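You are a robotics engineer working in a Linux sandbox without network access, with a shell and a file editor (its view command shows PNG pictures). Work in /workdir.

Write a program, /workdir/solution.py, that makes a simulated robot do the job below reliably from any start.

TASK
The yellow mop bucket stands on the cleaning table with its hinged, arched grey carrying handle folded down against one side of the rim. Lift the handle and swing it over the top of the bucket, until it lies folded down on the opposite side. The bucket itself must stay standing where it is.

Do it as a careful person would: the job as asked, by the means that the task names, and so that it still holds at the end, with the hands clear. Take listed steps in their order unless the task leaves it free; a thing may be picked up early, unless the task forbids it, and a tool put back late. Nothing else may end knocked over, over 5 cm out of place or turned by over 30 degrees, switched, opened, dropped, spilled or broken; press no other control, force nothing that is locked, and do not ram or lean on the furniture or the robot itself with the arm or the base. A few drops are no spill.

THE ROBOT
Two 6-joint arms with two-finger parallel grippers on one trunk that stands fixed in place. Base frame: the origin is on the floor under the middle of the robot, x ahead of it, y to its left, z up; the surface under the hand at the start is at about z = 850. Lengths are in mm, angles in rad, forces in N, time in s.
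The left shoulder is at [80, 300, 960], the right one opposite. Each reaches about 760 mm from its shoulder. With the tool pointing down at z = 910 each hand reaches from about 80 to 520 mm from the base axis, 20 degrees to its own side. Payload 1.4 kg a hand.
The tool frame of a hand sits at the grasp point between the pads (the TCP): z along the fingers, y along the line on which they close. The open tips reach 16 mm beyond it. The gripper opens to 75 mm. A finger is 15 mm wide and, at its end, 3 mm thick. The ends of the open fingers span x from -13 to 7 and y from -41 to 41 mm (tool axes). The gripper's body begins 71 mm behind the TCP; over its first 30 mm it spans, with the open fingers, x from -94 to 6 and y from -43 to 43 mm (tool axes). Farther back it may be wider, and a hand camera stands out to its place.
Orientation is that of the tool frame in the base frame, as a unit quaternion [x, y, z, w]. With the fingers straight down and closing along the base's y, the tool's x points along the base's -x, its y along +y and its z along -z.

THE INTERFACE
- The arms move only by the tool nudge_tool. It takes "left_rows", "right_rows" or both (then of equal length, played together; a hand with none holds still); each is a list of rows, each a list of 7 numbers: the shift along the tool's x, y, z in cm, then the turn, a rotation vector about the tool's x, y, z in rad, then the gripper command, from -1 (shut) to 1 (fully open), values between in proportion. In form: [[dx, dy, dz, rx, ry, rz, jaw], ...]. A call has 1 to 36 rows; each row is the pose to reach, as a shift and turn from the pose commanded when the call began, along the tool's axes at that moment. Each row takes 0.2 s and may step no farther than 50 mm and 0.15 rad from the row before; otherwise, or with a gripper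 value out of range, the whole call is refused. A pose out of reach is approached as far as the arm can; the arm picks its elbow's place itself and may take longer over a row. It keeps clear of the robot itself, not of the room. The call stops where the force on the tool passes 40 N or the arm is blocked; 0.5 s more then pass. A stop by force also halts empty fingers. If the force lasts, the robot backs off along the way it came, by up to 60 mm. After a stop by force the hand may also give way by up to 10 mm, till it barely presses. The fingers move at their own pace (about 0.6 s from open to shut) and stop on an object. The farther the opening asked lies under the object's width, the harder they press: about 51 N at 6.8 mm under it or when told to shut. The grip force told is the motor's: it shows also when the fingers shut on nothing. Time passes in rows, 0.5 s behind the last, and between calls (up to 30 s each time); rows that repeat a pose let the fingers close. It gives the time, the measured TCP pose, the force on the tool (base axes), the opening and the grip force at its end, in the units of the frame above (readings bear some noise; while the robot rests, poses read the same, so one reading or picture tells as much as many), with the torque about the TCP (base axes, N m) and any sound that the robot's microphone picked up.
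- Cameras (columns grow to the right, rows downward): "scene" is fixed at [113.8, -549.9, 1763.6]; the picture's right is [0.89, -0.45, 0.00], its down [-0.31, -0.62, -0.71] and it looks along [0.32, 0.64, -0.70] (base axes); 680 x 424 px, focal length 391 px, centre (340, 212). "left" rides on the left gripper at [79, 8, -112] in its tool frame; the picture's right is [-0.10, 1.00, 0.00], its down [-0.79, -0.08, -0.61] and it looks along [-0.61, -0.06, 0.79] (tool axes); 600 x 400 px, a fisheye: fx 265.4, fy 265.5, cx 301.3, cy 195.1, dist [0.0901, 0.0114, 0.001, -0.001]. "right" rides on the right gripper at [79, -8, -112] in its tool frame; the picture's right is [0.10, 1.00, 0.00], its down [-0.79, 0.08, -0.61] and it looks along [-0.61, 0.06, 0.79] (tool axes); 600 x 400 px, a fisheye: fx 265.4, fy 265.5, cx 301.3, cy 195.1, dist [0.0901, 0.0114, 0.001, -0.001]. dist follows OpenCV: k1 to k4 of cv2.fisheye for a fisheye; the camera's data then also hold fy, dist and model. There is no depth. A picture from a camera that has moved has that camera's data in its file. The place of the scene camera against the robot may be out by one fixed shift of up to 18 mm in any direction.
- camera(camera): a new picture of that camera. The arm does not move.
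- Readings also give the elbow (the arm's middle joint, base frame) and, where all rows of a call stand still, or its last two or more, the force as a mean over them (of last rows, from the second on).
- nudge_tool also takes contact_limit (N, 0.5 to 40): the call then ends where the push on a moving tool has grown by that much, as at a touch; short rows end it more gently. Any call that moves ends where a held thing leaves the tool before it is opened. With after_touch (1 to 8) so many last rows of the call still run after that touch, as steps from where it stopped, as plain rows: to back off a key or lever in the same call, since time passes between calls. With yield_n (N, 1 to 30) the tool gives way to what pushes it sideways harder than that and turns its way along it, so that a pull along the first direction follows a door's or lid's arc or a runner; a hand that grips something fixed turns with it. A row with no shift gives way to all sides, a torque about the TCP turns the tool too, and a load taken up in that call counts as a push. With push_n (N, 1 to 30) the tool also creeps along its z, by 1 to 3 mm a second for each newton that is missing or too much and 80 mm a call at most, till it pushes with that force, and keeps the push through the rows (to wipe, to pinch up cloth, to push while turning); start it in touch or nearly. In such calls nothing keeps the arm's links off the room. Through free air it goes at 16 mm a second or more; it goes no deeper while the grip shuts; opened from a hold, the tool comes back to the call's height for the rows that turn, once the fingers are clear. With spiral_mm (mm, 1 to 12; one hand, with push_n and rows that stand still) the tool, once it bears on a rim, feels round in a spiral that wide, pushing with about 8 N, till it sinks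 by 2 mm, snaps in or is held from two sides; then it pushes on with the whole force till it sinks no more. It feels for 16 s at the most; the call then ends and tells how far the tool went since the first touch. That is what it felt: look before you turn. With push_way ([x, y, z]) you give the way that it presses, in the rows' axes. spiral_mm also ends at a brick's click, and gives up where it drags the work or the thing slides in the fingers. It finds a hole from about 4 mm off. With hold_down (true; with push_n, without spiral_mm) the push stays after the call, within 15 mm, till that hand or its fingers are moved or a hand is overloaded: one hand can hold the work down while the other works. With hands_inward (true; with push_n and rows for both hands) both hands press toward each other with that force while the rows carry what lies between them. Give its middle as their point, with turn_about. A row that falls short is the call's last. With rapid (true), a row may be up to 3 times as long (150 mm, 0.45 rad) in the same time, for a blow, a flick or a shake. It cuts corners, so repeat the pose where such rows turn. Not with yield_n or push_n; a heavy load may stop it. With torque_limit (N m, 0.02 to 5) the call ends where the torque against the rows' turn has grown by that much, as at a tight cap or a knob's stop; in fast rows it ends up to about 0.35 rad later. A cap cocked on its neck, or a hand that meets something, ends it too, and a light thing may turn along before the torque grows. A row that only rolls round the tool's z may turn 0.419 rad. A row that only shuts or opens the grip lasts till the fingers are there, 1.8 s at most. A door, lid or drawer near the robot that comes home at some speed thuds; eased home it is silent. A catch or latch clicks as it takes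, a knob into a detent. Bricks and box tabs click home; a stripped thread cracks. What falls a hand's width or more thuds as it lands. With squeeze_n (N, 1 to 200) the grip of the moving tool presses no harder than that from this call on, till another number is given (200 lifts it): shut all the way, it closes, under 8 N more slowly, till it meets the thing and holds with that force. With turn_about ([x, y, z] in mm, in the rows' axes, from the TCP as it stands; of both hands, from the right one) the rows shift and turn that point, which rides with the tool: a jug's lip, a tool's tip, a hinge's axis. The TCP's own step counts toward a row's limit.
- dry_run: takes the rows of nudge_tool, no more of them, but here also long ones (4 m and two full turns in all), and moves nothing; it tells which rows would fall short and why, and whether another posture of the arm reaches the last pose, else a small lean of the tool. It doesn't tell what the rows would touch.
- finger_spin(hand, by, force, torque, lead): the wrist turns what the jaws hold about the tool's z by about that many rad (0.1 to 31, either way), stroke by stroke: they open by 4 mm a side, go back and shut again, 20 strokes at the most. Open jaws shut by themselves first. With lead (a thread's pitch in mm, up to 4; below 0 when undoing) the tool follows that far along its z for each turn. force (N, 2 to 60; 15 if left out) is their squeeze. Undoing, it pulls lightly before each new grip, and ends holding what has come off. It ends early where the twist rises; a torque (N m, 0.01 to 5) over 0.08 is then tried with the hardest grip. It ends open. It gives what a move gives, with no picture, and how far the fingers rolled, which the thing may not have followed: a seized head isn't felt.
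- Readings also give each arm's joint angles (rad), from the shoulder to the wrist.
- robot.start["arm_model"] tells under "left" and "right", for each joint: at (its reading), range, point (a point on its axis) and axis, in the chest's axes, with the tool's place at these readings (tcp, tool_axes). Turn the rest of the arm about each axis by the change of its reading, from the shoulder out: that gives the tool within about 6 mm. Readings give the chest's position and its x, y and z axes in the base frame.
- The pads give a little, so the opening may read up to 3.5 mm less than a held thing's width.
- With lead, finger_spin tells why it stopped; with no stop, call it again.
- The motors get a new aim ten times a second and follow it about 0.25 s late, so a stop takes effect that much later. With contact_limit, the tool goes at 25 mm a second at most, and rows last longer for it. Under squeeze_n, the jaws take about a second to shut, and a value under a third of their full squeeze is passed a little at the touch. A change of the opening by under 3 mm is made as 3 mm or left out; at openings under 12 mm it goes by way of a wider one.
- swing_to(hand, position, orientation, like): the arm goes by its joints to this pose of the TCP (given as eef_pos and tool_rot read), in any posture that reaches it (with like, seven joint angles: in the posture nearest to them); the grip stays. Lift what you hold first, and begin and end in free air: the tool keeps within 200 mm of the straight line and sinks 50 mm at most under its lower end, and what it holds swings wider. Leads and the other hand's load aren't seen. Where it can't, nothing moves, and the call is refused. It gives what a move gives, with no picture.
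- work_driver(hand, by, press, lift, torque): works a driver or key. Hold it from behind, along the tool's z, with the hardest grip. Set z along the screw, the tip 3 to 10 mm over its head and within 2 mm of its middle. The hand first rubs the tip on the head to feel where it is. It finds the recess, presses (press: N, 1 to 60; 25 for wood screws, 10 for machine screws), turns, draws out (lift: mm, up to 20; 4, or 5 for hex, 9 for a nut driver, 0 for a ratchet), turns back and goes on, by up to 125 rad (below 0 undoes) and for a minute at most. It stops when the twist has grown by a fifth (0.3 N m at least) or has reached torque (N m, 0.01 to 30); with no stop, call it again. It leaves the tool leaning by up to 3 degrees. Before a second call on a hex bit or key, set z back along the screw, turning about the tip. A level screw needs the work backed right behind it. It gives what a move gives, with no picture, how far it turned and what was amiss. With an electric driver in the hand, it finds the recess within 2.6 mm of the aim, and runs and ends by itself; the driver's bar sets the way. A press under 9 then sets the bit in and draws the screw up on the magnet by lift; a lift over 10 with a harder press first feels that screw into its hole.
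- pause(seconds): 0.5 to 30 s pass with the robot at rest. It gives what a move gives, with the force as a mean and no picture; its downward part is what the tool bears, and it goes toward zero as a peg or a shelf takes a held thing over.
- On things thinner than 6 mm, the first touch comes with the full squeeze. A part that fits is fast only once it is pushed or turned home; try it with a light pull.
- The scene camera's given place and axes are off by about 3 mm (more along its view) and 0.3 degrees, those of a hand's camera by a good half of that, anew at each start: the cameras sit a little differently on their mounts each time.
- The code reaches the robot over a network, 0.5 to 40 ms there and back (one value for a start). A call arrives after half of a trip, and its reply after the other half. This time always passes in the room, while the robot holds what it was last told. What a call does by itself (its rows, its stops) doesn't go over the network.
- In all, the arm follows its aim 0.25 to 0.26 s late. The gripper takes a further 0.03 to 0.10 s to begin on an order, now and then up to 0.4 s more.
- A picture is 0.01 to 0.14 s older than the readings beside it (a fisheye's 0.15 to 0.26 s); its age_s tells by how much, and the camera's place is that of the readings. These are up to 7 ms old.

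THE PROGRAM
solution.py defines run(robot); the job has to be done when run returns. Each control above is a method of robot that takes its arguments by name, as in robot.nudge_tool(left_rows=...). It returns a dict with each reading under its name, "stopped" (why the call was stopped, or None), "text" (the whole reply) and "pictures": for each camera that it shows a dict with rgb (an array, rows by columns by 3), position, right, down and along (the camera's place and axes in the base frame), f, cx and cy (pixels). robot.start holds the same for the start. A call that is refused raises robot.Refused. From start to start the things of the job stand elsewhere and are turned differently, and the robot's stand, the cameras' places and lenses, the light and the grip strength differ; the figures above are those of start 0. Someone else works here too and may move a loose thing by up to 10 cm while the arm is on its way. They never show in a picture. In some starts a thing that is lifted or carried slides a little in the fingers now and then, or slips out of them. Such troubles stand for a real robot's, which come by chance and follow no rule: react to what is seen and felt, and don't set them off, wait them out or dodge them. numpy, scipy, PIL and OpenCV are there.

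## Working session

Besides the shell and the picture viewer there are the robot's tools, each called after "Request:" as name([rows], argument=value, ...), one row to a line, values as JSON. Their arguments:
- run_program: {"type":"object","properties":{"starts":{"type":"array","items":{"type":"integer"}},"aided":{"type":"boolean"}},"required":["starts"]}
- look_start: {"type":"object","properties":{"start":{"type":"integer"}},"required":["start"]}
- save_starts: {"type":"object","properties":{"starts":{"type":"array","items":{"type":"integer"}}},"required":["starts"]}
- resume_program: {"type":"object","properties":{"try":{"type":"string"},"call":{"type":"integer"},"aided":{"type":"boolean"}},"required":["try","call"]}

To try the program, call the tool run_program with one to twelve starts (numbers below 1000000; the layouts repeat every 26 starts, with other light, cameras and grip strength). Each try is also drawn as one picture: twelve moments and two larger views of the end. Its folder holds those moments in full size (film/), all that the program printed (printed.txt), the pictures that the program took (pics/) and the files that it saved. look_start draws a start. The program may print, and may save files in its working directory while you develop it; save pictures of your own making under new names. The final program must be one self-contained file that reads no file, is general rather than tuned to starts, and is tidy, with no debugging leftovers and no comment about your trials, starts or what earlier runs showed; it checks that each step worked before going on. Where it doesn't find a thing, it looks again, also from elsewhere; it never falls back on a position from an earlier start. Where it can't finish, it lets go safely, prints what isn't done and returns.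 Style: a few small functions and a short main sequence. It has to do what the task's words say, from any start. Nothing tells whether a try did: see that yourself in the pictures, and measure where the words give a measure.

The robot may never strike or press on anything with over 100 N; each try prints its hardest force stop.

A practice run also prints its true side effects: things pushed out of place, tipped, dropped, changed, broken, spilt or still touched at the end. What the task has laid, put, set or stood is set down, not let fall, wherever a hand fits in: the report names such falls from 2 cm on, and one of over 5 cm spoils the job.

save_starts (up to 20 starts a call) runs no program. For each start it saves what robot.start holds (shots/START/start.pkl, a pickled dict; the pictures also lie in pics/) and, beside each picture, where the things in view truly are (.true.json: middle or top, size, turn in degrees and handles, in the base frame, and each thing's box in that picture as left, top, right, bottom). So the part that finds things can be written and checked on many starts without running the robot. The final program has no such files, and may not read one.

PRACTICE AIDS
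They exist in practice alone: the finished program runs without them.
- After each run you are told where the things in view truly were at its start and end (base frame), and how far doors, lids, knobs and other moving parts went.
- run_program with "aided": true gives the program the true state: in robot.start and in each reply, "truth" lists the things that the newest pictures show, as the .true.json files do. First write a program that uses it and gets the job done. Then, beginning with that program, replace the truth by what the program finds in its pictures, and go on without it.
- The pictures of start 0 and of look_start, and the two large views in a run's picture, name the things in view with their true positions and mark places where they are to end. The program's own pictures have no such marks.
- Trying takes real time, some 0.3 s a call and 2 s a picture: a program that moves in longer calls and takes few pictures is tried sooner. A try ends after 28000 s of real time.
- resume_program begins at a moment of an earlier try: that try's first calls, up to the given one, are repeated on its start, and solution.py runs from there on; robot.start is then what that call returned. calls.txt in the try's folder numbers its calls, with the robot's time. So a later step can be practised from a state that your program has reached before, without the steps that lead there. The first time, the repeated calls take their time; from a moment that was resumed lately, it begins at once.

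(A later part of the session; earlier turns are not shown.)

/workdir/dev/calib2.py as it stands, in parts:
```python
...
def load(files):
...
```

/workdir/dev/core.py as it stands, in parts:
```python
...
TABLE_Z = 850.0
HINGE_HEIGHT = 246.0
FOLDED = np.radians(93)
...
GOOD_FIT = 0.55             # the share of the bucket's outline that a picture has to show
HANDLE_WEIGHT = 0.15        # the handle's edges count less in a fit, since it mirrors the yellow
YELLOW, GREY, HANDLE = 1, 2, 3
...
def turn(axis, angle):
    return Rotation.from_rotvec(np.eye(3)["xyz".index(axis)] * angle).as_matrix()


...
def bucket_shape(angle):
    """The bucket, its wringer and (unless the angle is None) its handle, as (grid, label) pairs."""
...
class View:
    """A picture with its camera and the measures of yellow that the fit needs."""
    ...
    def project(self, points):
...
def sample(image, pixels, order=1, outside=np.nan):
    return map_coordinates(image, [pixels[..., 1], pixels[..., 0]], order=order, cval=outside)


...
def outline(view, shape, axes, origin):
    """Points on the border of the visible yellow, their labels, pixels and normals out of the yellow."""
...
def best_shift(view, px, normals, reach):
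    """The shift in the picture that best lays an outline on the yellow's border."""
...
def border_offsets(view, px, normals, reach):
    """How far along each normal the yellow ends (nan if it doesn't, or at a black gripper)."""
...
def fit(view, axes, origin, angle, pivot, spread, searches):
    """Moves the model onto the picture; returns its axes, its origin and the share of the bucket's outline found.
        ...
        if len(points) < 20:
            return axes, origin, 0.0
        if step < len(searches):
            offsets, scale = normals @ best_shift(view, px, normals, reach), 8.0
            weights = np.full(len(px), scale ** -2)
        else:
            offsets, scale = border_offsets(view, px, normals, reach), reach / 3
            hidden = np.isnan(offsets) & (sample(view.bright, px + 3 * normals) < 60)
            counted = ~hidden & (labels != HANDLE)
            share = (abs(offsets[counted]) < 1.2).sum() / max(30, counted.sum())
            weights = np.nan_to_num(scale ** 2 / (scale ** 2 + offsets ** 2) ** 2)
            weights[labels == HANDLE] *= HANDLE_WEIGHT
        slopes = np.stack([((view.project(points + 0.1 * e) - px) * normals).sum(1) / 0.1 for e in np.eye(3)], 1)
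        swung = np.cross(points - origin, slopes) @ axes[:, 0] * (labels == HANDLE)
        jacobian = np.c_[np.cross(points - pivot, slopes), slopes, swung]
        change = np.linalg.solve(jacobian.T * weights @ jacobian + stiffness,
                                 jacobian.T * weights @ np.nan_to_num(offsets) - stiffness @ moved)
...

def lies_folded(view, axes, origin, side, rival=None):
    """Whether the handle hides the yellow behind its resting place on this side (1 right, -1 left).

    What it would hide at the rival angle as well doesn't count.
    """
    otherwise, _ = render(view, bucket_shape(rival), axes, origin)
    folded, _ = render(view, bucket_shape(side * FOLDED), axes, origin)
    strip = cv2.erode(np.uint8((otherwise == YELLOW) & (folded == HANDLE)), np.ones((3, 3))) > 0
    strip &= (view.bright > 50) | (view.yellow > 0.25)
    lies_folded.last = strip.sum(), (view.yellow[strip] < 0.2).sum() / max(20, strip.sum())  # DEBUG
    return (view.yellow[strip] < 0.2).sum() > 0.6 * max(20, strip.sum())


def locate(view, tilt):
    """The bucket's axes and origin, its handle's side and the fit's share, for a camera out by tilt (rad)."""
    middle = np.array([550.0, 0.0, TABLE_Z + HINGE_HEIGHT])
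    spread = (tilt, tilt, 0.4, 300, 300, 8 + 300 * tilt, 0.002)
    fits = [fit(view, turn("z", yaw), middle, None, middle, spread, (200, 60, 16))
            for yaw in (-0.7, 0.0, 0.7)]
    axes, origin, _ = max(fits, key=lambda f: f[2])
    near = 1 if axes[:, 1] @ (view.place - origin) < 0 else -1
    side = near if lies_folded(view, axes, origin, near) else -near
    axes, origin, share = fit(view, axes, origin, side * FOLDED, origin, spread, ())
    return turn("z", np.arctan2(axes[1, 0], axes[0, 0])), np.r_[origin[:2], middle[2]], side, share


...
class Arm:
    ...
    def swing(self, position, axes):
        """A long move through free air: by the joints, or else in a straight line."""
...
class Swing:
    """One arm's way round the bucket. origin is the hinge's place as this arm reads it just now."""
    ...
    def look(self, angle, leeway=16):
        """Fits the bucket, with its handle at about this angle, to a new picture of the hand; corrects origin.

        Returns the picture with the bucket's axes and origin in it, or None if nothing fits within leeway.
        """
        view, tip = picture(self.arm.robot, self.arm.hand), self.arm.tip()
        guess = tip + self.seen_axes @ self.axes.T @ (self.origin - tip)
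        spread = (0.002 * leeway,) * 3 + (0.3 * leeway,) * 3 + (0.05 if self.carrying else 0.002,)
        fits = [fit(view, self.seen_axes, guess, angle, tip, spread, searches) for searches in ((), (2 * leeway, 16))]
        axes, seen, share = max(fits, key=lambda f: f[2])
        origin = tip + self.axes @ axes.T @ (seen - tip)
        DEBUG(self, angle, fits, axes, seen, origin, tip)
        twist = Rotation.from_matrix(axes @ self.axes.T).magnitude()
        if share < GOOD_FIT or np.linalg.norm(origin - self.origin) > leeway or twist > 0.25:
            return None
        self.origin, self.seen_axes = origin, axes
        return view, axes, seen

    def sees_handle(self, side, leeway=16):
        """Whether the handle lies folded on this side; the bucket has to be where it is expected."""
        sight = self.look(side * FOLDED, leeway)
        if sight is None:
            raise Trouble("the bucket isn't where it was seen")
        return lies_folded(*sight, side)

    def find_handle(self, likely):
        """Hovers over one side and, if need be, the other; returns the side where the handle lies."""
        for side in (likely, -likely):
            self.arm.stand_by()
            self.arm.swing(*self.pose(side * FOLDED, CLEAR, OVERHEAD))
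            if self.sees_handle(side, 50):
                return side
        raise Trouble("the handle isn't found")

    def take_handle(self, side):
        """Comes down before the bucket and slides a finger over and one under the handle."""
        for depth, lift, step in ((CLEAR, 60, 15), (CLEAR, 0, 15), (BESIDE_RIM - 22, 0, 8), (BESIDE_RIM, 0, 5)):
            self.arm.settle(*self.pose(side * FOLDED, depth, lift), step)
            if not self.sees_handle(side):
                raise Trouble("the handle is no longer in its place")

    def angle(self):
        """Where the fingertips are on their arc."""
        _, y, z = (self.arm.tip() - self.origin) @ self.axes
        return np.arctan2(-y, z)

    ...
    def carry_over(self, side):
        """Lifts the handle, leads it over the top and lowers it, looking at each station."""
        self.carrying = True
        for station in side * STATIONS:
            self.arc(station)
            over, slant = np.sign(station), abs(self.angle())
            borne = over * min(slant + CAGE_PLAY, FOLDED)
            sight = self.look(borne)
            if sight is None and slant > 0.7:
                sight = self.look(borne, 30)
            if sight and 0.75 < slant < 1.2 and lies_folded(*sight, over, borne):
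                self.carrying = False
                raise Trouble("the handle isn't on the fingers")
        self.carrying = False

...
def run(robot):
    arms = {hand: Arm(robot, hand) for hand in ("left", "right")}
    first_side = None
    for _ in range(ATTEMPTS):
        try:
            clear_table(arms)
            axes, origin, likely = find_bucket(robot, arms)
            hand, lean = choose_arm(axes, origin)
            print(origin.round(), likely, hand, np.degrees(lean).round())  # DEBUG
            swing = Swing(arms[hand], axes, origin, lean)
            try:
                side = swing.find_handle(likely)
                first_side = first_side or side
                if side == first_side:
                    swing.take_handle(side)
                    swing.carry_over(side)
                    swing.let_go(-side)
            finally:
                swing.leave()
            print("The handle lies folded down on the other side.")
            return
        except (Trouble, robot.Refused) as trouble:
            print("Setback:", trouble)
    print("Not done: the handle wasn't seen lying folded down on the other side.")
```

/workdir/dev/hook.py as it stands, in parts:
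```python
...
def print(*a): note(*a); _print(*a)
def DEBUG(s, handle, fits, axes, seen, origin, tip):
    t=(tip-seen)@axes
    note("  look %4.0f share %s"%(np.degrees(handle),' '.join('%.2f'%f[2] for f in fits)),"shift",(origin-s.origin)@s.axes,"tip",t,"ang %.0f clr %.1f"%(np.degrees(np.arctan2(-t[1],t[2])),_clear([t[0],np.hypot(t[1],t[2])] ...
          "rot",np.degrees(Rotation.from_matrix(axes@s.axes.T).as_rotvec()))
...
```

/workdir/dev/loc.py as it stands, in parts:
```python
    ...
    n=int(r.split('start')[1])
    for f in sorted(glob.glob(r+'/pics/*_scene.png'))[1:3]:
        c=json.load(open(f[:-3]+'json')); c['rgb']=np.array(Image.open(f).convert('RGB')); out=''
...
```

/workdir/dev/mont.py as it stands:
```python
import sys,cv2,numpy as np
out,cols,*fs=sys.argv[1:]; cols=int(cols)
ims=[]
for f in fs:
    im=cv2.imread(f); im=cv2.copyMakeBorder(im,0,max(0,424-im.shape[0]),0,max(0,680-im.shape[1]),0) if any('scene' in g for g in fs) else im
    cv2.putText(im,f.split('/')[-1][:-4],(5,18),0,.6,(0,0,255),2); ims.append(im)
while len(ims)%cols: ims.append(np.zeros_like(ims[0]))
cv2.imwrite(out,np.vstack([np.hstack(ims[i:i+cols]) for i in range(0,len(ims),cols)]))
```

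View /tmp/over.png

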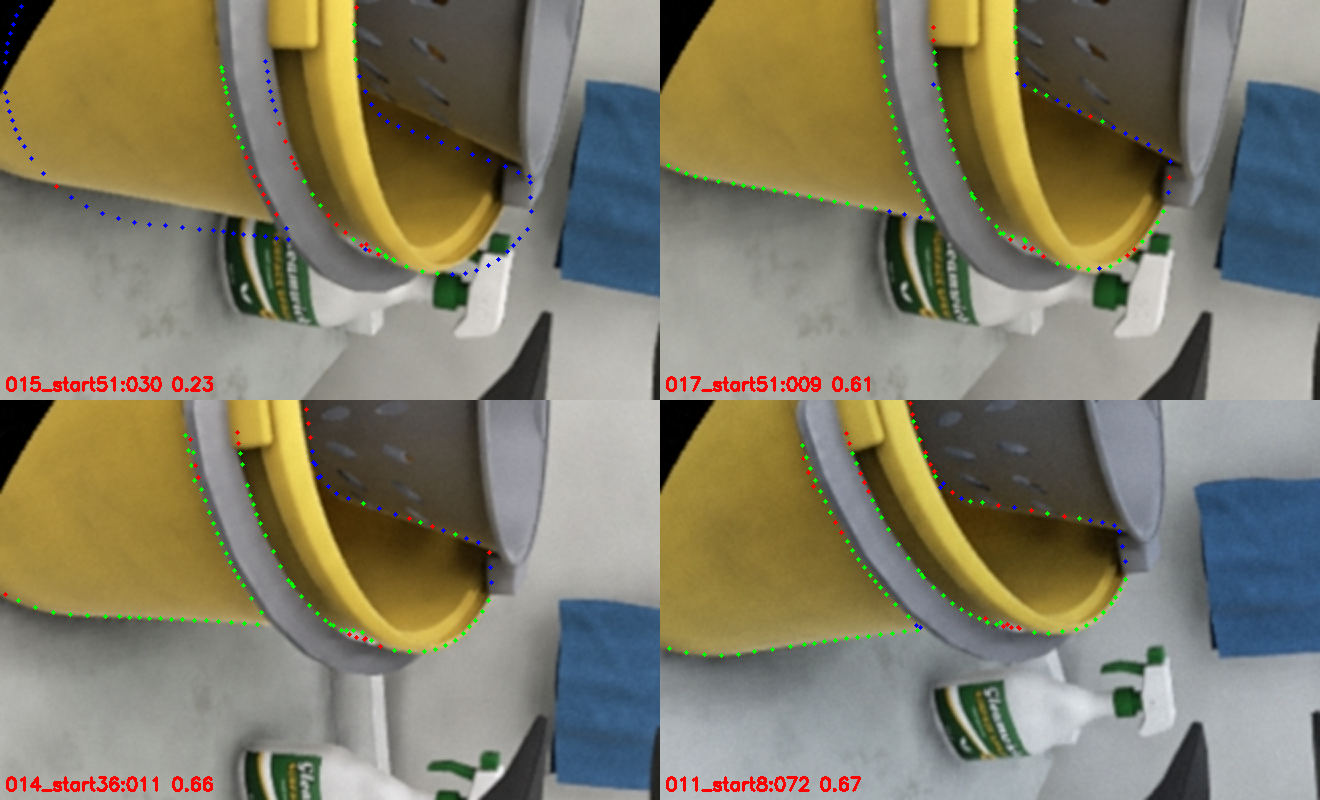

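```bash
cd /workdir/dev && cat > stress.py <<'E'
import pickle,sys,time
from core import *
np.set_printoptions(precision=2,suppress=True,linewidth=200)
def fitv(view, axes, origin, angle, pivot, spread, searches, reaches=(20, 14, 10, 8, 6, 4, 4, 3, 3), gw=1, count_grey=True):
    moved, share = np.zeros(7), 0.0
    stiffness = np.diag(1 / np.square(spread))
    for step, reach in enumerate([*searches, *reaches]):
        shape = bucket_shape(None if angle is None else angle + moved[6])
        points, labels, px, normals = outline(view, shape, axes, origin)
        if len(points) < 20: return axes, origin, 0.0
        if step < len(searches):
            offsets, scale = normals @ best_shift(view, px, normals, reach), 8.0
            weights = np.full(len(px), scale ** -2)
        else:
            offsets, scale = border_offsets(view, px, normals, reach), reach / 3
            hidden = np.isnan(offsets) & (sample(view.bright, px + 3 * normals) < 60)
            c=~hidden&((labels!=HANDLE) if count_grey else (labels==YELLOW))
            share = (abs(offsets[c]) < 1.2).sum() / max(30, c.sum())
            weights = np.nan_to_num(scale ** 2 / (scale ** 2 + offsets ** 2) ** 2)*np.where(labels==HANDLE,.15,np.where(labels==GREY,gw,1))
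        slopes = np.stack([((view.project(points + 0.1 * e) - px) * normals).sum(1) / 0.1 for e in np.eye(3)], 1)
        swung = np.cross(points - origin, slopes) @ axes[:, 0] * (labels == HANDLE)
        jacobian = np.c_[np.cross(points - pivot, slopes), slopes, swung]
        change = np.linalg.solve(jacobian.T * weights @ jacobian + stiffness, jacobian.T * weights @ np.nan_to_num(offsets) - stiffness @ moved)
        rotation = Rotation.from_rotvec(change[:3]).as_matrix()
        axes, origin = rotation @ axes, pivot + rotation @ (origin - pivot) + change[3:6]
        pivot, moved = pivot + change[3:6], moved + change
    return axes, origin, share
def sp(L): return (0.002*L,)*3+(0.3*L,)*3+(.002,)
best=lambda fs:max(fs,key=lambda f:f[2])
LONG=(40,28,20,14,10,8,6,4,4,3,3)
def vA(v,A,o,th,tip): return best([fitv(v,A,o,th,tip,sp(50),s) for s in((),(100,16))])
def vB(v,A,o,th,tip): return best([fitv(v,A,o,th,tip,sp(50),s,gw=.15,count_grey=False) for s in((),(100,16))])
def vC(v,A,o,th,tip): return best([fitv(v,A,o,th,tip,sp(50),s,LONG,count_grey=False) for s in((),(100,16))])
def vD(v,A,o,th,tip):
    a,oo,sh=best([fitv(v,A,o,th,tip,sp(50),s,count_grey=False) for s in((),(100,16))])
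    return best([(a,oo,sh),fitv(v,a,oo,th,tip,sp(50),(32,),count_grey=False)])
def vE(v,A,o,th,tip):
    fs=[]
    for r in (0,-.1,.1):
        R=Rotation.from_rotvec(A[:,0]*r).as_matrix(); fs.append(fitv(v,R@A,tip+R@(o-tip),th,tip,sp(50),(100,16),count_grey=False))
    return best(fs)
def vF(v,A,o,th,tip):
    fs=[fitv(v,A,o,th,tip,sp(50),(100,16),LONG,count_grey=False)]
    for z in (-25,25): fs.append(fitv(v,A,o+(0,0,z),th,tip,sp(50),(100,16),LONG,count_grey=False))
    return best(fs)
def vG(v,A,o,th,tip): return best([fitv(v,A,o,a,tip,sp(50),s,LONG,count_grey=False) for s in((),(100,16)) for a in (th,None)])
if __name__=='__main__':
    H=pickle.load(open('/tmp/hover.pkl','rb')); seen=set(); T=[]
    try: T=pickle.load(open('/tmp/hovtrue.pkl','rb'))
    except FileNotFoundError:
        for name,c,tip,A,o,s in H:
            key=name.split(':')[0].split('start')[1]
            if key in seen: continue
            seen.add(key); v=View(c); a,oo,sh=best([vF(v,A,o,s*FOLDED,tip),vE(v,A,o,s*FOLDED,tip)])
            for _ in range(2): a,oo,sh=fitv(v,a,oo,s*FOLDED,tip,sp(50),(),count_grey=False)
            T.append((name,c,tip,a,oo,s,sh)); print(name,round(sh,2),end='; ')
        pickle.dump(T,open('/tmp/hovtrue.pkl','wb'))
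    for n in sys.argv[1:]:
        rng=np.random.default_rng(0); R=[]; t0=time.time()
        for name,c,tip,a,oo,s,sh in T:
            v=View(c)
            for _ in range(3):
                Q=Rotation.from_rotvec(rng.normal(0,np.radians(4.5),3)).as_matrix()
                a2,o2,sh2=globals()['v'+n](v,Q@a,tip+Q@(oo-tip)+rng.normal(0,16,3),s*FOLDED,tip)
                R.append((sh2,np.linalg.norm((tip-o2)@a2-(tip-oo)@a),np.degrees(Rotation.from_matrix(a2@a.T).magnitude())))
        R=np.array(R); ok=R[:,0]>=.55
        print(n,len(R),'rejected',(~ok).sum(),'accepted err q50/q90/max',np.quantile(R[ok,1],[.5,.9,1]),'>16:',(R[ok,1]>16).sum(),'share q',np.quantile(R[ok,0],[0,.05,.5]),'rejected shares',np.sort(R[~ok,0])[-5:],'%.2f s'%((time.time()-t0)/len(R)),flush=True)
E
export OMP_NUM_THREADS=1; python3 stress.py; echo; (python3 stress.py A B C D & python3 stress.py E F G; wait)
```

```text
010_start26:009 0.95; 010_start27:011 0.93; 010_start28:009 0.86; 010_start29:009 0.83; 010_start30:011 0.9; 010_start31:011 0.9; 010_start32:009 0.89; 010_start33:009 0.9; 010_start34:009 0.86; 010_start35:009 0.87; 010_start36:011 0.86; 010_start37:009 0.85; 011_start0:016 0.92; 011_start1:011 0.91; 011_start18:012 0.94; 011_start19:012 0.85; 011_start21:011 0.89; 011_start3:009 0.88; 011_start4:011 0.83; 011_start6:011 1.0; 011_start8:009 0.78; 011_start9:009 0.79; 012_start38:011 0.92; 012_start39:009 0.88; 012_start40:009 0.88; 012_start41:009 0.92; 012_start42:009 0.89; 012_start43:011 0.86; 012_start44:011 0.91; 012_start45:011 0.86; 012_start46:009 0.9; 012_start47:011 0.82; 012_start48:011 0.76; 012_start49:009 0.84; 014_start15:009 0.85; 014_start24:009 0.89; 015_start50:009 0.84; 015_start51:009 0.79; 015_start52:009 0.92; 015_start53:011 0.91; 015_start54:009 0.8; 015_start55:009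 0.83; 015_start56:011 0.92; 015_start57:011 0.95; 015_start58:009 0.85; 015_start59:009 0.9; 015_start60:009 0.88; 015_start61:009 0.86; 016_start62:011 0.88; 016_start63:009 0.88; 016_start64:011 0.86; 016_start65:009 0.93; 016_start66:009 0.89; 016_start67:009 0.92; 016_start68:009 0.89; 016_start69:011 0.92; 016_start70:011 0.96; 016_start71:009 0.87; 016_start72:009 0.83; 016_start73:011 0.91; 
A 180 rejected 11 accepted err q50/q90/max [ 1.85 16.16 37.41] >16: 18 share q [0.56 0.63 0.77] rejected shares [0.47 0.47 0.5  0.51 0.52] 0.11 s
E 180 rejected 4 accepted err q50/q90/max [ 1.67 14.99 46.07] >16: 16 share q [0.55 0.73 0.88] rejected shares [0.39 0.54 0.55 0.55] 0.22 s
B 180 rejected 6 accepted err q50/q90/max [ 4.35 18.63 45.29] >16: 22 share q [0.57 0.71 0.87] rejected shares [0.36 0.48 0.49 0.51 0.54] 0.12 s
C 180 rejected 1 accepted err q50/q90/max [ 1.6  14.02 36.91] >16: 15 share q [0.57 0.78 0.88] rejected shares [0.26] 0.15 s
F 180 rejected 1 accepted err q50/q90/max [ 1.62 13.56 28.22] >16: 16 share q [0.67 0.81 0.89] rejected shares [0.33] 0.24 s
D 180 rejected 2 accepted err q50/q90/max [ 1.39 14.14 28.79] >16: 13 share q [0.62 0.8  0.89] rejected shares [0.33 0.54] 0.16 s
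G 180 rejected 1 accepted err q50/q90/max [ 1.77 13.43 36.38] >16: 14 share q [0.63 0.8  0.88] rejected shares [0.34] 0.22 s
```

```bash
cd /workdir/dev && cp core.py core_v2.py && python3 - <<'E'
p='core.py'
s=open(p).read()
def rep(a,b):
    global s
    assert s.count(a)==1,(a,s.count(a))
    s=s.replace(a,b)
rep('''    stiffness = np.diag(1 / np.square(spread))
    for step, reach in enumerate([*searches, 20, 14, 10, 8, 6, 4, 4, 3, 3]):''','''    stiffness = np.diag(1 / np.square(spread))
    coarse = [*searches, 40, 28] if searches else []
    for step, reach in enumerate([*coarse, 20, 14, 10, 8, 6, 4, 4, 3, 3]):''')
rep("counted = ~hidden & (labels != HANDLE)","counted = ~hidden & (labels == YELLOW)")
rep('''    def sees_handle(self, side, leeway=16):
        """Whether the handle lies folded on this side; the bucket has to be where it is expected."""
        sight = self.look(side * FOLDED, leeway)
''','''    def sees_handle(self, side, leeway=16):
        """Whether the handle lies folded on this side; the bucket has to be about where it is expected."""
        sight = self.look(side * FOLDED, leeway) or self.look(side * FOLDED, 2 * leeway)
''')
rep("self.sees_handle(side, 50)","self.sees_handle(side, 40)")
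rep("sight = self.look(borne, 30)","sight = self.look(borne, 32)")
open(p,'w').write(s)
E
cat > stress2.py <<'E'
import pickle,sys,time,importlib
import numpy as np
from scipy.spatial.transform import Rotation
np.set_printoptions(precision=2,suppress=True,linewidth=200)
m=importlib.import_module(sys.argv[1]); m.DEBUG=lambda *a:None; lee=int(sys.argv[2])
def clear(t):
    t=np.array([t[0],abs(t[1])]);g=np.array([t[0]/186.8**2,t[1]/136.5**2]); k=np.hypot(t[0]/186.8,t[1]/136.5)
    return (k-1)*k/np.linalg.norm(g)
class Fake:
    robot=None; hand=None
    def __init__(s,t): s.t=t
    def tip(s): return s.t
T=pickle.load(open('/tmp/hovtrue.pkl','rb')); rng=np.random.default_rng(1); R=[]
for name,c,tip,a,oo,s,sh in T:
    v=m.View(c); m.picture=lambda *x:v
    for _ in range(6):
        Q=Rotation.from_rotvec(rng.normal(0,np.radians(4),3)).as_matrix()
        sw=m.Swing(Fake(tip),Q@a,tip+Q@(oo-tip)+rng.normal(0,15,3),0)
        try: ok=1 if sw.sees_handle(s,lee) else 0
        except m.Trouble: ok=-1
        t=(tip-sw.origin)@sw.axes; t0=(tip-oo)@a
        R.append((ok,np.linalg.norm(t-t0),clear(t)-clear(t0),t[2]-t0[2]))
R=np.array(R); g=R[:,0]==1
print(sys.argv[1:],len(R),'trouble',(R[:,0]==-1).sum(),'not folded',(R[:,0]==0).sum(),'err',np.quantile(R[g,1],[.5,.9,.99,1]),'clearance err',np.quantile(abs(R[g,2]),[.5,.9,.99,1]),'z',np.quantile(abs(R[g,3]),[.5,.9,.99,1]))
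E
export OMP_NUM_THREADS=1; python3 stress2.py core_v2 50 & python3 stress2.py core 40; wait; python3 stress2.py core 50 & python3 stress2.py core 32; wait
```

```text
['core_v2', '50'] 360 trouble 19 not folded 5 err [ 1.66 14.4  22.29 26.28] clearance err [ 0.29  4.57  9.7  10.99] z [ 0.5   5.58 15.47 17.84]
['core', '40'] 360 trouble 3 not folded 6 err [ 2.4  16.69 29.57 38.26] clearance err [ 0.42  4.98 13.25 15.17] z [ 0.72  5.94 18.22 23.39]
['core', '32'] 360 trouble 4 not folded 9 err [ 3.37 18.72 32.03 38.01] clearance err [ 0.71  6.36 15.73 22.76] z [ 1.07  8.7  21.99 22.98]
['core', '50'] 360 trouble 3 not folded 3 err [ 1.61 14.84 27.03 39.93] clearance err [ 0.3   4.54  9.8  13.63] z [ 0.44  5.16 16.88 22.36]
```

```bash
cd /workdir/dev && cat > stress3.py <<'E'
import pickle,sys,time
from core import *
np.set_printoptions(precision=2,suppress=True,linewidth=200)
def clear(t):
    t=np.array([t[0],abs(t[1])]);g=np.array([t[0]/186.8**2,t[1]/136.5**2]); k=np.hypot(t[0]/186.8,t[1]/136.5)
    return (k-1)*k/np.linalg.norm(g)
def sp(L): return (0.002*L,)*3+(0.3*L,)*3+(.002,)
best=lambda fs:max(fs,key=lambda f:f[2])
def v0(v,A,o,th,tip): return best([fit(v,A,o,th,tip,sp(50),s) for s in((),(100,16))])
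def v1(v,A,o,th,tip):
    f=v0(v,A,o,th,tip); return best([f,fit(v,*f[:2],th,tip,sp(50),(16,))])
def v2(v,A,o,th,tip):
    f=v0(v,A,o,th,tip); return best([f,fit(v,*f[:2],th,tip,sp(50),())])
def v3(v,A,o,th,tip): return best([fit(v,A,o,th,tip,sp(50),s) for s in((),(100,16),(100,40,16,16))])
def v4(v,A,o,th,tip): return best([fit(v,A,o,th,tip,sp(80),s) for s in((),(100,16))])
T=pickle.load(open('/tmp/hovtrue.pkl','rb'))
for n in sys.argv[1:]:
  rng=np.random.default_rng(1); R=[]
  for name,c,tip,a,oo,s,sh in T:
    v=View(c)
    for _ in range(6):
        Q=Rotation.from_rotvec(rng.normal(0,np.radians(4),3)).as_matrix()
        a2,o2,sh2=globals()['v'+n](v,Q@a,tip+Q@(oo-tip)+rng.normal(0,15,3),s*FOLDED,tip)
        t=(tip-o2)@a2; t0=(tip-oo)@a
        R.append((sh2,lies_folded(v,a2,o2,s),np.linalg.norm(t-t0),clear(t)-clear(t0),t[2]-t0[2]))
  R=np.array(R); g=R[:,0]>=.55
  print(n,'rejected',R[~g,0],'accepted but not folded',R[g&(R[:,1]==0),0],'share q',np.quantile(R[g,0],[0,.01,.05,.5]),'err',np.quantile(R[g,2],[.5,.9,.99,1]),'clr',np.quantile(abs(R[g,3]),[.9,.99,1]),'z',np.quantile(abs(R[g,4]),[.9,.99,1]),flush=True)
E
export OMP_NUM_THREADS=1; python3 stress3.py 0 1 4 & python3 stress3.py 2 3; wait
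```

```text
0 rejected [0.29 0.45] accepted but not folded [0.73 0.78 0.75] share q [0.57 0.67 0.77 0.88] err [ 1.61 14.99 28.04 39.93] clr [ 4.74 10.02 13.63] z [ 5.5  16.79 22.36]
2 rejected [0.29] accepted but not folded [0.97 0.75] share q [0.6  0.75 0.8  0.89] err [ 1.13 12.12 25.42 39.93] clr [ 2.93  8.78 12.74] z [ 3.78 15.35 21.49]
1 rejected [0.29] accepted but not folded [] share q [0.61 0.78 0.81 0.89] err [ 1.07 11.14 26.72 39.93] clr [ 2.33  9.73 12.78] z [ 3.61 16.13 21.55]
3 rejected [0.32 0.45] accepted but not folded [0.73 0.78 0.75] share q [0.61 0.67 0.78 0.88] err [ 1.62 14.94 28.91 39.93] clr [ 4.63 10.19 14.55] z [ 4.97 16.79 23.42]
4 rejected [0.34] accepted but not folded [0.8  0.97 0.82 0.69] share q [0.59 0.75 0.79 0.88] err [ 0.76 11.46 27.29 38.59] clr [ 2.89  8.81 12.87] z [ 3.87 17.82 23.39]
```

```bash
cd /workdir/dev && python3 - <<'E'
p='core.py'
s=open(p).read()
def rep(a,b):
    global s
    assert s.count(a)==1,(a,s.count(a))
    s=s.replace(a,b)
rep('''def lies_folded(''','''def best(fits):
    return max(fits, key=lambda found: found[2])


def lies_folded(''')
rep('''    fits = [fit(view, turn("z", yaw), middle, None, middle, spread, (200, 60, 16))
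            for yaw in (-0.7, 0.0, 0.7)]
    axes, origin, _ = max(fits, key=lambda f: f[2])
''','''    axes, origin, _ = best(fit(view, turn("z", yaw), middle, None, middle, spread, (200, 60, 16))
                           for yaw in (-0.7, 0.0, 0.7))
''')
rep('''        axes, seen, share = max(fits, key=lambda f: f[2])
''','''        axes, seen, share = best(fits)
        if share < SURE_FIT:
            axes, seen, share = best([*fits, fit(view, axes, seen, angle, tip, spread, (16,))])
            fits.append((axes, seen, share))  # DEBUG
''')
rep('''HANDLE_WEIGHT =''','''SURE_FIT = 0.85             # below this share, a fit is run once more from where it ended
HANDLE_WEIGHT =''')
rep("self.sees_handle(side, 40)","self.sees_handle(side, 50)")
rep('''                first_side = first_side or side
                if side == first_side:
                    swing.take_handle(side)
''','''                if first_side in (None, side):
                    swing.take_handle(side)
                    first_side = side
''')
open(p,'w').write(s)
E
cat > track.py <<'E'
"""Replays all hand pictures of the logged runs through Swing.look."""
import pickle,sys,glob,importlib,collections
import numpy as np
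from scipy.spatial.transform import Rotation
np.set_printoptions(precision=2,suppress=True,linewidth=200)
m=importlib.import_module(sys.argv[1]); last={}
def D(s,angle,fits,axes,seen,origin,tip): last.update(share=max(f[2] for f in fits),shift=origin-s.origin,t=(tip-seen)@axes)
m.DEBUG=D
class Fake:
    robot=None; hand=None
    def tip(s): return s.t
G=collections.defaultdict(list)
for f in sorted(glob.glob('/tmp/cache/*.pkl')):
    Ds=pickle.load(open(f,'rb')); log=pickle.load(open(Ds[0]['run']+'/log.pkl','rb')); arm=Fake(); sw=None
    sc=[r for r in log[1:] if 'scene' in r.get('pictures',{})]
    if not sc: continue
    A,o,_,sh=m.locate(m.View(sc[0]['pictures']['scene']),.005); G['scene'].append((sh,0,0,0,0,f))
    if sh<.55: print('scene',f,sh); continue
    for d in Ds:
        v=m.View(d['cam']); m.picture=lambda *x:v; arm.t=d['tip']; first=d['t'][2]>100
        if first or sw is None: sw=m.Swing(arm,A,o,0)
        ha=sw.angle(); side=np.sign(ha); x=((arm.t-sw.origin)@A)[0]; sw.carrying=x>-170 and not first
        ang=side*min(abs(ha)+m.CAGE_PLAY,m.FOLDED) if sw.carrying else side*m.FOLDED
        L=50 if first else 16
        r=sw.look(ang,L); sh=last['share']; r2=r or sw.look(ang,2*L)
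        a=abs(np.degrees(ha)); ph='hover' if first else 'out' if not sw.carrying else 'in 0-25' if a<25 else 'in 25-45' if a<45 else 'in 45-72' if a<72 else 'in 72+'
        wrong=0
        if r2 and (not sw.carrying or .75<abs(ha)<1.2):
            folded=abs(d['true'])>91 and np.sign(d['true'])==side
            wrong=m.lies_folded(*r2,side,ang if sw.carrying else None)!=folded
            G['votes %s'%folded].append((m.lies_folded.last[1],0,0,0,0,f))
        if wrong or not r2: print('  ',f[11:],d['k'],ph,'wrong' if wrong else 'none',round(sh,2),last['t'],d['true'])
        G[ph].append((sh,r is None,r2 is None,wrong,np.linalg.norm(last['shift']),f))
for k in sorted(G):
    a=np.array([r[:5] for r in G[k]],float); print(k,len(a),'share',np.quantile(a[:,0],[0,.01,.05,.5,1]),'first miss/miss/wrong',a[:,1:4].sum(0),'shift',np.quantile(a[:,4],[.5,.95,1]))
E
export OMP_NUM_THREADS=1; python3 track.py core_v2 > /tmp/a.txt & python3 track.py core > /tmp/b.txt; wait; cat /tmp/a.txt; echo; cat /tmp/b.txt;  python3 stress2.py core 50
```

```text
   014_start21.pkl 35 in 45-72 none 0.51 [-158.6   -68.38   42.09] 66.3
hover 64 share [0.6  0.6  0.66 0.76 0.9 ] first miss/miss/wrong [0. 0. 0.] shift [14.97 32.88 34.91]
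in 0-25 86 share [0.66 0.67 0.83 0.94 0.99] first miss/miss/wrong [0. 0. 0.] shift [2.38 4.48 6.18]
in 25-45 90 share [0.61 0.64 0.73 0.95 1.  ] first miss/miss/wrong [0. 0. 0.] shift [2.   4.48 6.57]
in 45-72 274 share [0.51 0.67 0.8  0.93 1.  ] first miss/miss/wrong [2. 1. 0.] shift [1.49 3.23 5.16]
in 72+ 270 share [0.75 0.8  0.86 0.95 1.  ] first miss/miss/wrong [0. 0. 0.] shift [1.6  3.79 5.83]
out 227 share [0.69 0.8  0.83 0.93 1.  ] first miss/miss/wrong [0. 0. 0.] shift [ 2.16  5.07 11.74]
scene 49 share [0.68 0.68 0.7  0.85 0.95] first miss/miss/wrong [0. 0. 0.] shift [0. 0. 0.]
votes False 239 share [0.   0.   0.   0.02 0.18] first miss/miss/wrong [0. 0. 0.] shift [0. 0. 0.]
votes True 289 share [0.9  0.92 0.94 1.   1.  ] first miss/miss/wrong [0. 0. 0.] shift [0. 0. 0.]

   009_start0.pkl 40 out wrong 0.86 [-172.31  -74.39   29.89] 93.0
hover 64 share [0.67 0.74 0.81 0.87 0.98] first miss/miss/wrong [0. 0. 0.] shift [14.99 34.06 38.1 ]
in 0-25 86 share [0.54 0.64 0.83 0.95 0.99] first miss/miss/wrong [1. 0. 0.] shift [2.36 4.75 7.64]
in 25-45 90 share [0.64 0.66 0.77 0.95 1.  ] first miss/miss/wrong [0. 0. 0.] shift [2.03 4.94 6.61]
in 45-72 271 share [0.67 0.71 0.83 0.94 1.  ] first miss/miss/wrong [0. 0. 0.] shift [1.45 3.39 5.19]
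in 72+ 271 share [0.82 0.84 0.87 0.95 1.  ] first miss/miss/wrong [0. 0. 0.] shift [ 1.6   3.78 11.19]
out 229 share [0.69 0.81 0.85 0.95 1.  ] first miss/miss/wrong [0. 0. 1.] shift [2.2  4.85 8.85]
scene 49 share [0.6  0.61 0.64 0.88 0.96] first miss/miss/wrong [0. 0. 0.] shift [0. 0. 0.]
votes False 241 share [0.   0.   0.   0.02 0.6 ] first miss/miss/wrong [0. 0. 0.] shift [0. 0. 0.]
votes True 290 share [0.45 0.91 0.95 1.   1.  ] first miss/miss/wrong [0. 0. 0.] shift [0. 0. 0.]
['core', '50'] 360 trouble 3 not folded 0 err [ 1.36 11.85 26.73 39.93] clearance err [ 0.22  2.91  9.74 12.78] z [ 0.37  3.71 15.73 21.55]
```

```bash
cd /workdir/dev && sed -i 's/        if wrong or not r2:/        if wrong or not r2 or (r2 and .3<m.lies_folded.last[1]<.8):/' track.py && (OMP_NUM_THREADS=1 python3 track.py core | grep pkl) & cd /workdir/dev; cat > sc.py <<'E'
import glob,json,cv2
from core import *
from PIL import Image
res=[]
for r in sorted(glob.glob('../runs/01[0256]_*')):
    f=sorted(glob.glob(r+'/pics/*_scene.png'))[1]
    c=json.load(open(f[:-3]+'json')); c['rgb']=np.array(Image.open(f).convert('RGB')); v=View(c)
    middle = np.array([550.0, 0.0, TABLE_Z + HINGE_HEIGHT]); spread=(.005,.005,.4,300,300,9.5,.002)
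    a,o,s0=best(fit(v,turn('z',y),middle,None,middle,spread,(200,60,16)) for y in (-.7,0,.7))
    a,o,sh=fit(v,a,o,FOLDED,o,spread,()); res.append((sh,s0,r,c,a,o))
res.sort(key=lambda r:r[0]); print([(round(r[0],2),round(r[1],2),r[2][8:]) for r in res[:12]]); ims=[]
for sh,s0,r,c,a,o in res[:4]:
    v=View(c); pts,lab,px,nr=outline(v,bucket_shape(FOLDED),a,o); off=border_offsets(v,px,nr,3); S=2.5
    x0,y0=np.maximum(px.mean(0)-(120,100),0).astype(int)
    im=np.zeros((500,600,3),np.uint8); z=cv2.resize(np.ascontiguousarray(c['rgb'][y0:y0+200,x0:x0+240,::-1]),None,fx=S,fy=S,interpolation=cv2.INTER_CUBIC); im[:z.shape[0],:z.shape[1]]=z
    for p,f,l in zip(px,off,lab): cv2.circle(im,(int((p[0]-x0+.5)*S),int((p[1]-y0+.5)*S)),3 if l==YELLOW else 1,(0,255,0) if abs(f)<1.2 else (255,0,0) if np.isnan(f) else (0,0,255),-1)
    cv2.putText(im,r[8:]+' %.2f'%sh,(5,490),0,.6,(0,0,255),2); ims.append(im)
cv2.imwrite('/tmp/over.png',np.vstack([np.hstack(ims[i:i+2]) for i in range(0,len(ims),2)]))
E
OMP_NUM_THREADS=1 python3 sc.py; wait; grep -n "truth #\(3[4-9]\|4[0-9]\)\|Set" ../runs/009_start0/notes.txt
```

```text
[(np.float64(0.62), np.float64(0.7), '012_start46'), (np.float64(0.67), np.float64(0.72), '010_start30'), (np.float64(0.7), np.float64(0.73), '016_start71'), (np.float64(0.72), np.float64(0.75), '016_start68'), (np.float64(0.78), np.float64(0.74), '015_start56'), (np.float64(0.78), np.float64(0.75), '012_start49'), (np.float64(0.79), np.float64(0.75), '010_start34'), (np.float64(0.79), np.float64(0.81), '016_start69'), (np.float64(0.81), np.float64(0.8), '016_start72'), (np.float64(0.81), np.float64(0.78), '010_start27'), (np.float64(0.81), np.float64(0.8), '010_start26'), (np.float64(0.82), np.float64(0.82), '015_start53')]
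   007_start18.pkl 35 in 25-45 none 0.8 [-147.12   53.81   58.1 ] -51.8
   007_start18.pkl 37 in 45-72 none 0.87 [-162.35   63.97   50.89] -62.50000000000001
   007_start18.pkl 39 in 45-72 none 0.94 [-158.46   72.91   36.7 ] -73.2
   007_start18.pkl 41 in 72+ none 0.96 [-152.69   82.56   24.83] -82.1
   007_start18.pkl 43 in 72+ none 0.95 [-150.52   89.07   15.38] -88.8
   007_start18.pkl 45 in 72+ none 0.98 [-151.1    87.75    0.02] -93.0
   009_start0.pkl 40 out wrong 0.86 [-172.31  -74.39   29.89] 93.0
   009_start1.pkl 41 out none 0.89 [-171.54  -66.62   29.93] 79.4
33:     truth #34 left 70.9 [532.0, 54.0, 1096.0] -0.21
36:     truth #36 left 78.4 [532.0, 54.0, 1096.0] -0.21
39:     truth #38 left 77.7 [532.0, 54.0, 1096.0] -0.21
42:     truth #40 left 93.0 [532.0, 54.0, 1096.0] -0.21
45:     truth #42 left 93.0 [532.0, 54.0, 1096.0] -0.21
48:     truth #44 left 93.0 [532.0, 54.0, 1096.0] -0.21
51:     truth #46 left 93.0 [532.0, 54.0, 1096.0] -0.21
54:     truth #48 left 93.0 [532.0, 54.0, 1096.0] -0.21
```

View /tmp/over.png

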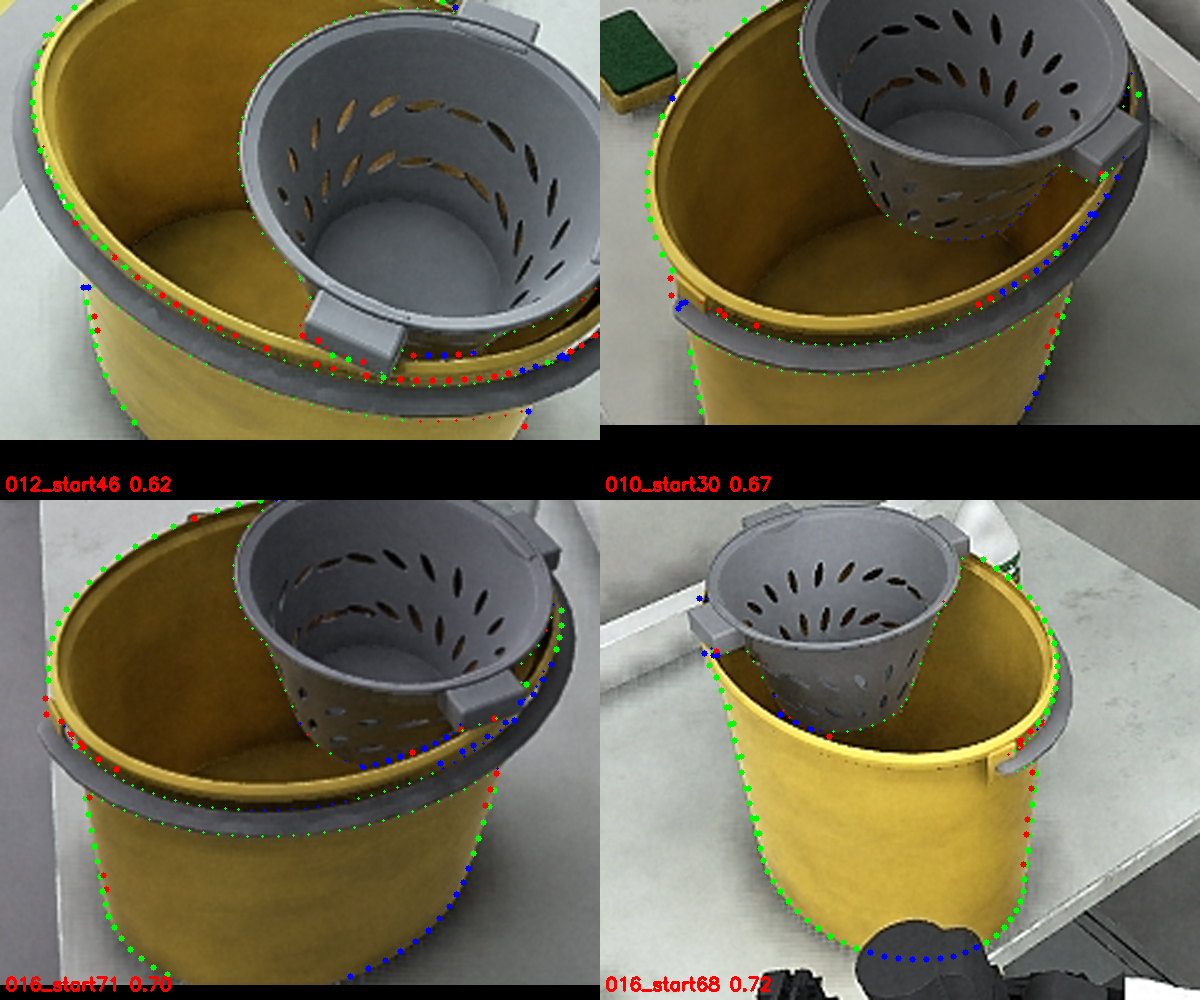

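```bash
cd /workdir/dev && cat > track1.py <<'E'
import pickle,sys,glob,importlib,collections
import numpy as np
from scipy.spatial.transform import Rotation
np.set_printoptions(precision=1,suppress=True,linewidth=200)
m=importlib.import_module(sys.argv[1]); last={}
def D(s,angle,fits,axes,seen,origin,tip): last.update(share=[round(float(f[2]),2) for f in fits],shift=origin-s.origin,t=(tip-seen)@axes,rot=np.degrees(Rotation.from_matrix(axes@s.axes.T).as_rotvec()))
m.DEBUG=D
class Fake:
    robot=None; hand=None
    def tip(s): return s.t
for f in sys.argv[2:]:
    Ds=pickle.load(open('/tmp/cache/%s.pkl'%f,'rb')); log=pickle.load(open(Ds[0]['run']+'/log.pkl','rb')); arm=Fake(); sw=None
    sc=[r for r in log[1:] if 'scene' in r.get('pictures',{})]
    A,o,_,sh=m.locate(m.View(sc[0]['pictures']['scene']),.005)
    for d in Ds:
        v=m.View(d['cam']); m.picture=lambda *x:v; arm.t=d['tip']; first=d['t'][2]>100
        if first or sw is None: sw=m.Swing(arm,A,o,0)
        ha=sw.angle(); side=np.sign(ha); x=((arm.t-sw.origin)@A)[0]; sw.carrying=x>-170 and not first
        ang=side*min(abs(ha)+m.CAGE_PLAY,m.FOLDED) if sw.carrying else side*m.FOLDED
        r=sw.look(ang,50 if first else 16)
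        if r: m.lies_folded(*r,side,ang if sw.carrying else None)
        print(d['k'],round(d['true']),last['share'],last['t'],last['rot'],r and '%d %.2f'%m.lies_folded.last)
E
python3 track1.py core_v2 007_start18; echo; python3 track1.py core 007_start18;  python3 mont.py /tmp/m.png 2 $(ls ../runs/007_start18/pics/*right.png | sed -n 10,15p)
```

```text
8 93 [0.84, 0.72] [-208.7  -71.6  113. ] [5.2 0.3 1.8] 2523 0.98
12 93 [0.96, 0.96] [-204.6  -85.2   51.5] [4.9 0.6 1.2] 2265 1.00
15 93 [0.88, 0.88] [-204.1  -87.8   -2.2] [5.  0.8 1.2] 1618 1.00
18 93 [0.98, 0.98] [-178.5  -84.7   -4.8] [4.9 0.3 0.7] 1899 0.98
21 93 [0.94, 0.94] [-153.8  -83.9   -3. ] [4.7 0.1 0.7] 0 0.00
23 92 [0.96, 0.96] [-153.1  -81.2    2.3] [4.3 0.4 0.9] 0 0.00
25 74 [0.91, 0.91] [-160.9  -77.9   31.6] [ 4.2  0.2 -0. ] 2878 0.01
27 55 [1.0, 1.0] [-158.8  -64.9   54.6] [ 4.6  0.1 -0.3] 3308 0.01
29 28 [0.94, 0.94] [-130.6  -34.8   79.7] [ 4.3 -0.1  0.2] 2852 0.03
31 -1 [0.52, 0.88] [-132.     6.9   84.8] [4.6 0.6 1.5] 660 0.13
33 -37 [0.45, 0.79] [-134.7   41.9   72.4] [4.3 1.3 1.7] 504 0.63
35 -52 [0.88, 0.87] [-147.4   51.6   58.1] [4.4 1.3 0.4] 645 0.06
37 -63 [0.88, 0.89] [-162.2   61.    51.1] [4.2 1.9 0.3] 1000 0.04
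39 -73 [0.96, 0.96] [-159.9   69.8   37.9] [ 4.   1.7 -0.7] 800 0.08
41 -82 [0.93, 0.93] [-156.8   78.2   25. ] [ 4.2  1.1 -1.4] 464 0.17
43 -89 [0.92, 0.93] [-154.1   85.5   15.4] [ 4.5  0.8 -1.7] 117 0.22
45 -93 [0.97, 0.97] [-153.5   85.2   -0.1] [ 4.9  0.9 -1.4] 0 0.00
50 -93 [0.97, 0.97] [-205.9   79.4   -6.4] [ 5.2  1.5 -0.7] 1638 0.99

8 93 [0.98, 0.96] [-208.7  -71.6  113. ] [5.2 0.3 1.8] 2523 0.98
12 93 [0.97, 0.97] [-204.6  -85.2   51.5] [4.9 0.6 1.2] 2265 1.00
15 93 [0.88, 0.88] [-204.1  -87.8   -2.2] [5.  0.8 1.2] 1618 1.00
18 93 [0.98, 0.98] [-178.5  -84.7   -4.8] [4.9 0.3 0.7] 1899 0.98
21 93 [0.94, 0.94] [-153.8  -83.9   -3. ] [4.7 0.1 0.7] 0 0.00
23 92 [0.96, 0.96] [-153.1  -81.2    2.3] [4.3 0.4 0.9] 0 0.00
25 74 [0.91, 0.91] [-160.9  -77.9   31.6] [ 4.2  0.2 -0. ] 2878 0.01
27 55 [1.0, 1.0] [-158.8  -64.9   54.6] [ 4.6  0.1 -0.3] 3308 0.01
29 28 [0.95, 0.95] [-130.6  -34.8   79.7] [ 4.3 -0.1  0.2] 2852 0.03
31 -1 [0.52, 0.52, 0.54] [-132.3    5.8   83.9] [3.  1.1 2.3] None
33 -37 [0.39, 0.87] [-132.7   43.9   72.2] [4.5 1.2 0.8] 291 0.10
35 -52 [0.85, 0.85, 0.88] [-146.7   52.5   57.8] [4.6 1.2 0.6] 693 0.06
37 -63 [0.92, 0.92] [-162.1   61.1   51.1] [4.2 1.9 0.3] 988 0.04
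39 -73 [0.96, 0.96] [-159.8   69.9   37.9] [ 4.   1.7 -0.7] 801 0.07
41 -82 [0.93, 0.93] [-156.8   78.2   25. ] [ 4.2  1.1 -1.4] 462 0.18
43 -89 [0.97, 0.97] [-154.1   85.5   15.4] [ 4.5  0.8 -1.6] 111 0.22
45 -93 [0.98, 0.98] [-153.7   85.    -0.1] [ 4.9  0.9 -1.6] 0 0.00
50 -93 [0.98, 0.98] [-206.    79.2   -6.4] [ 5.2  1.5 -0.8] 1629 0.99
```

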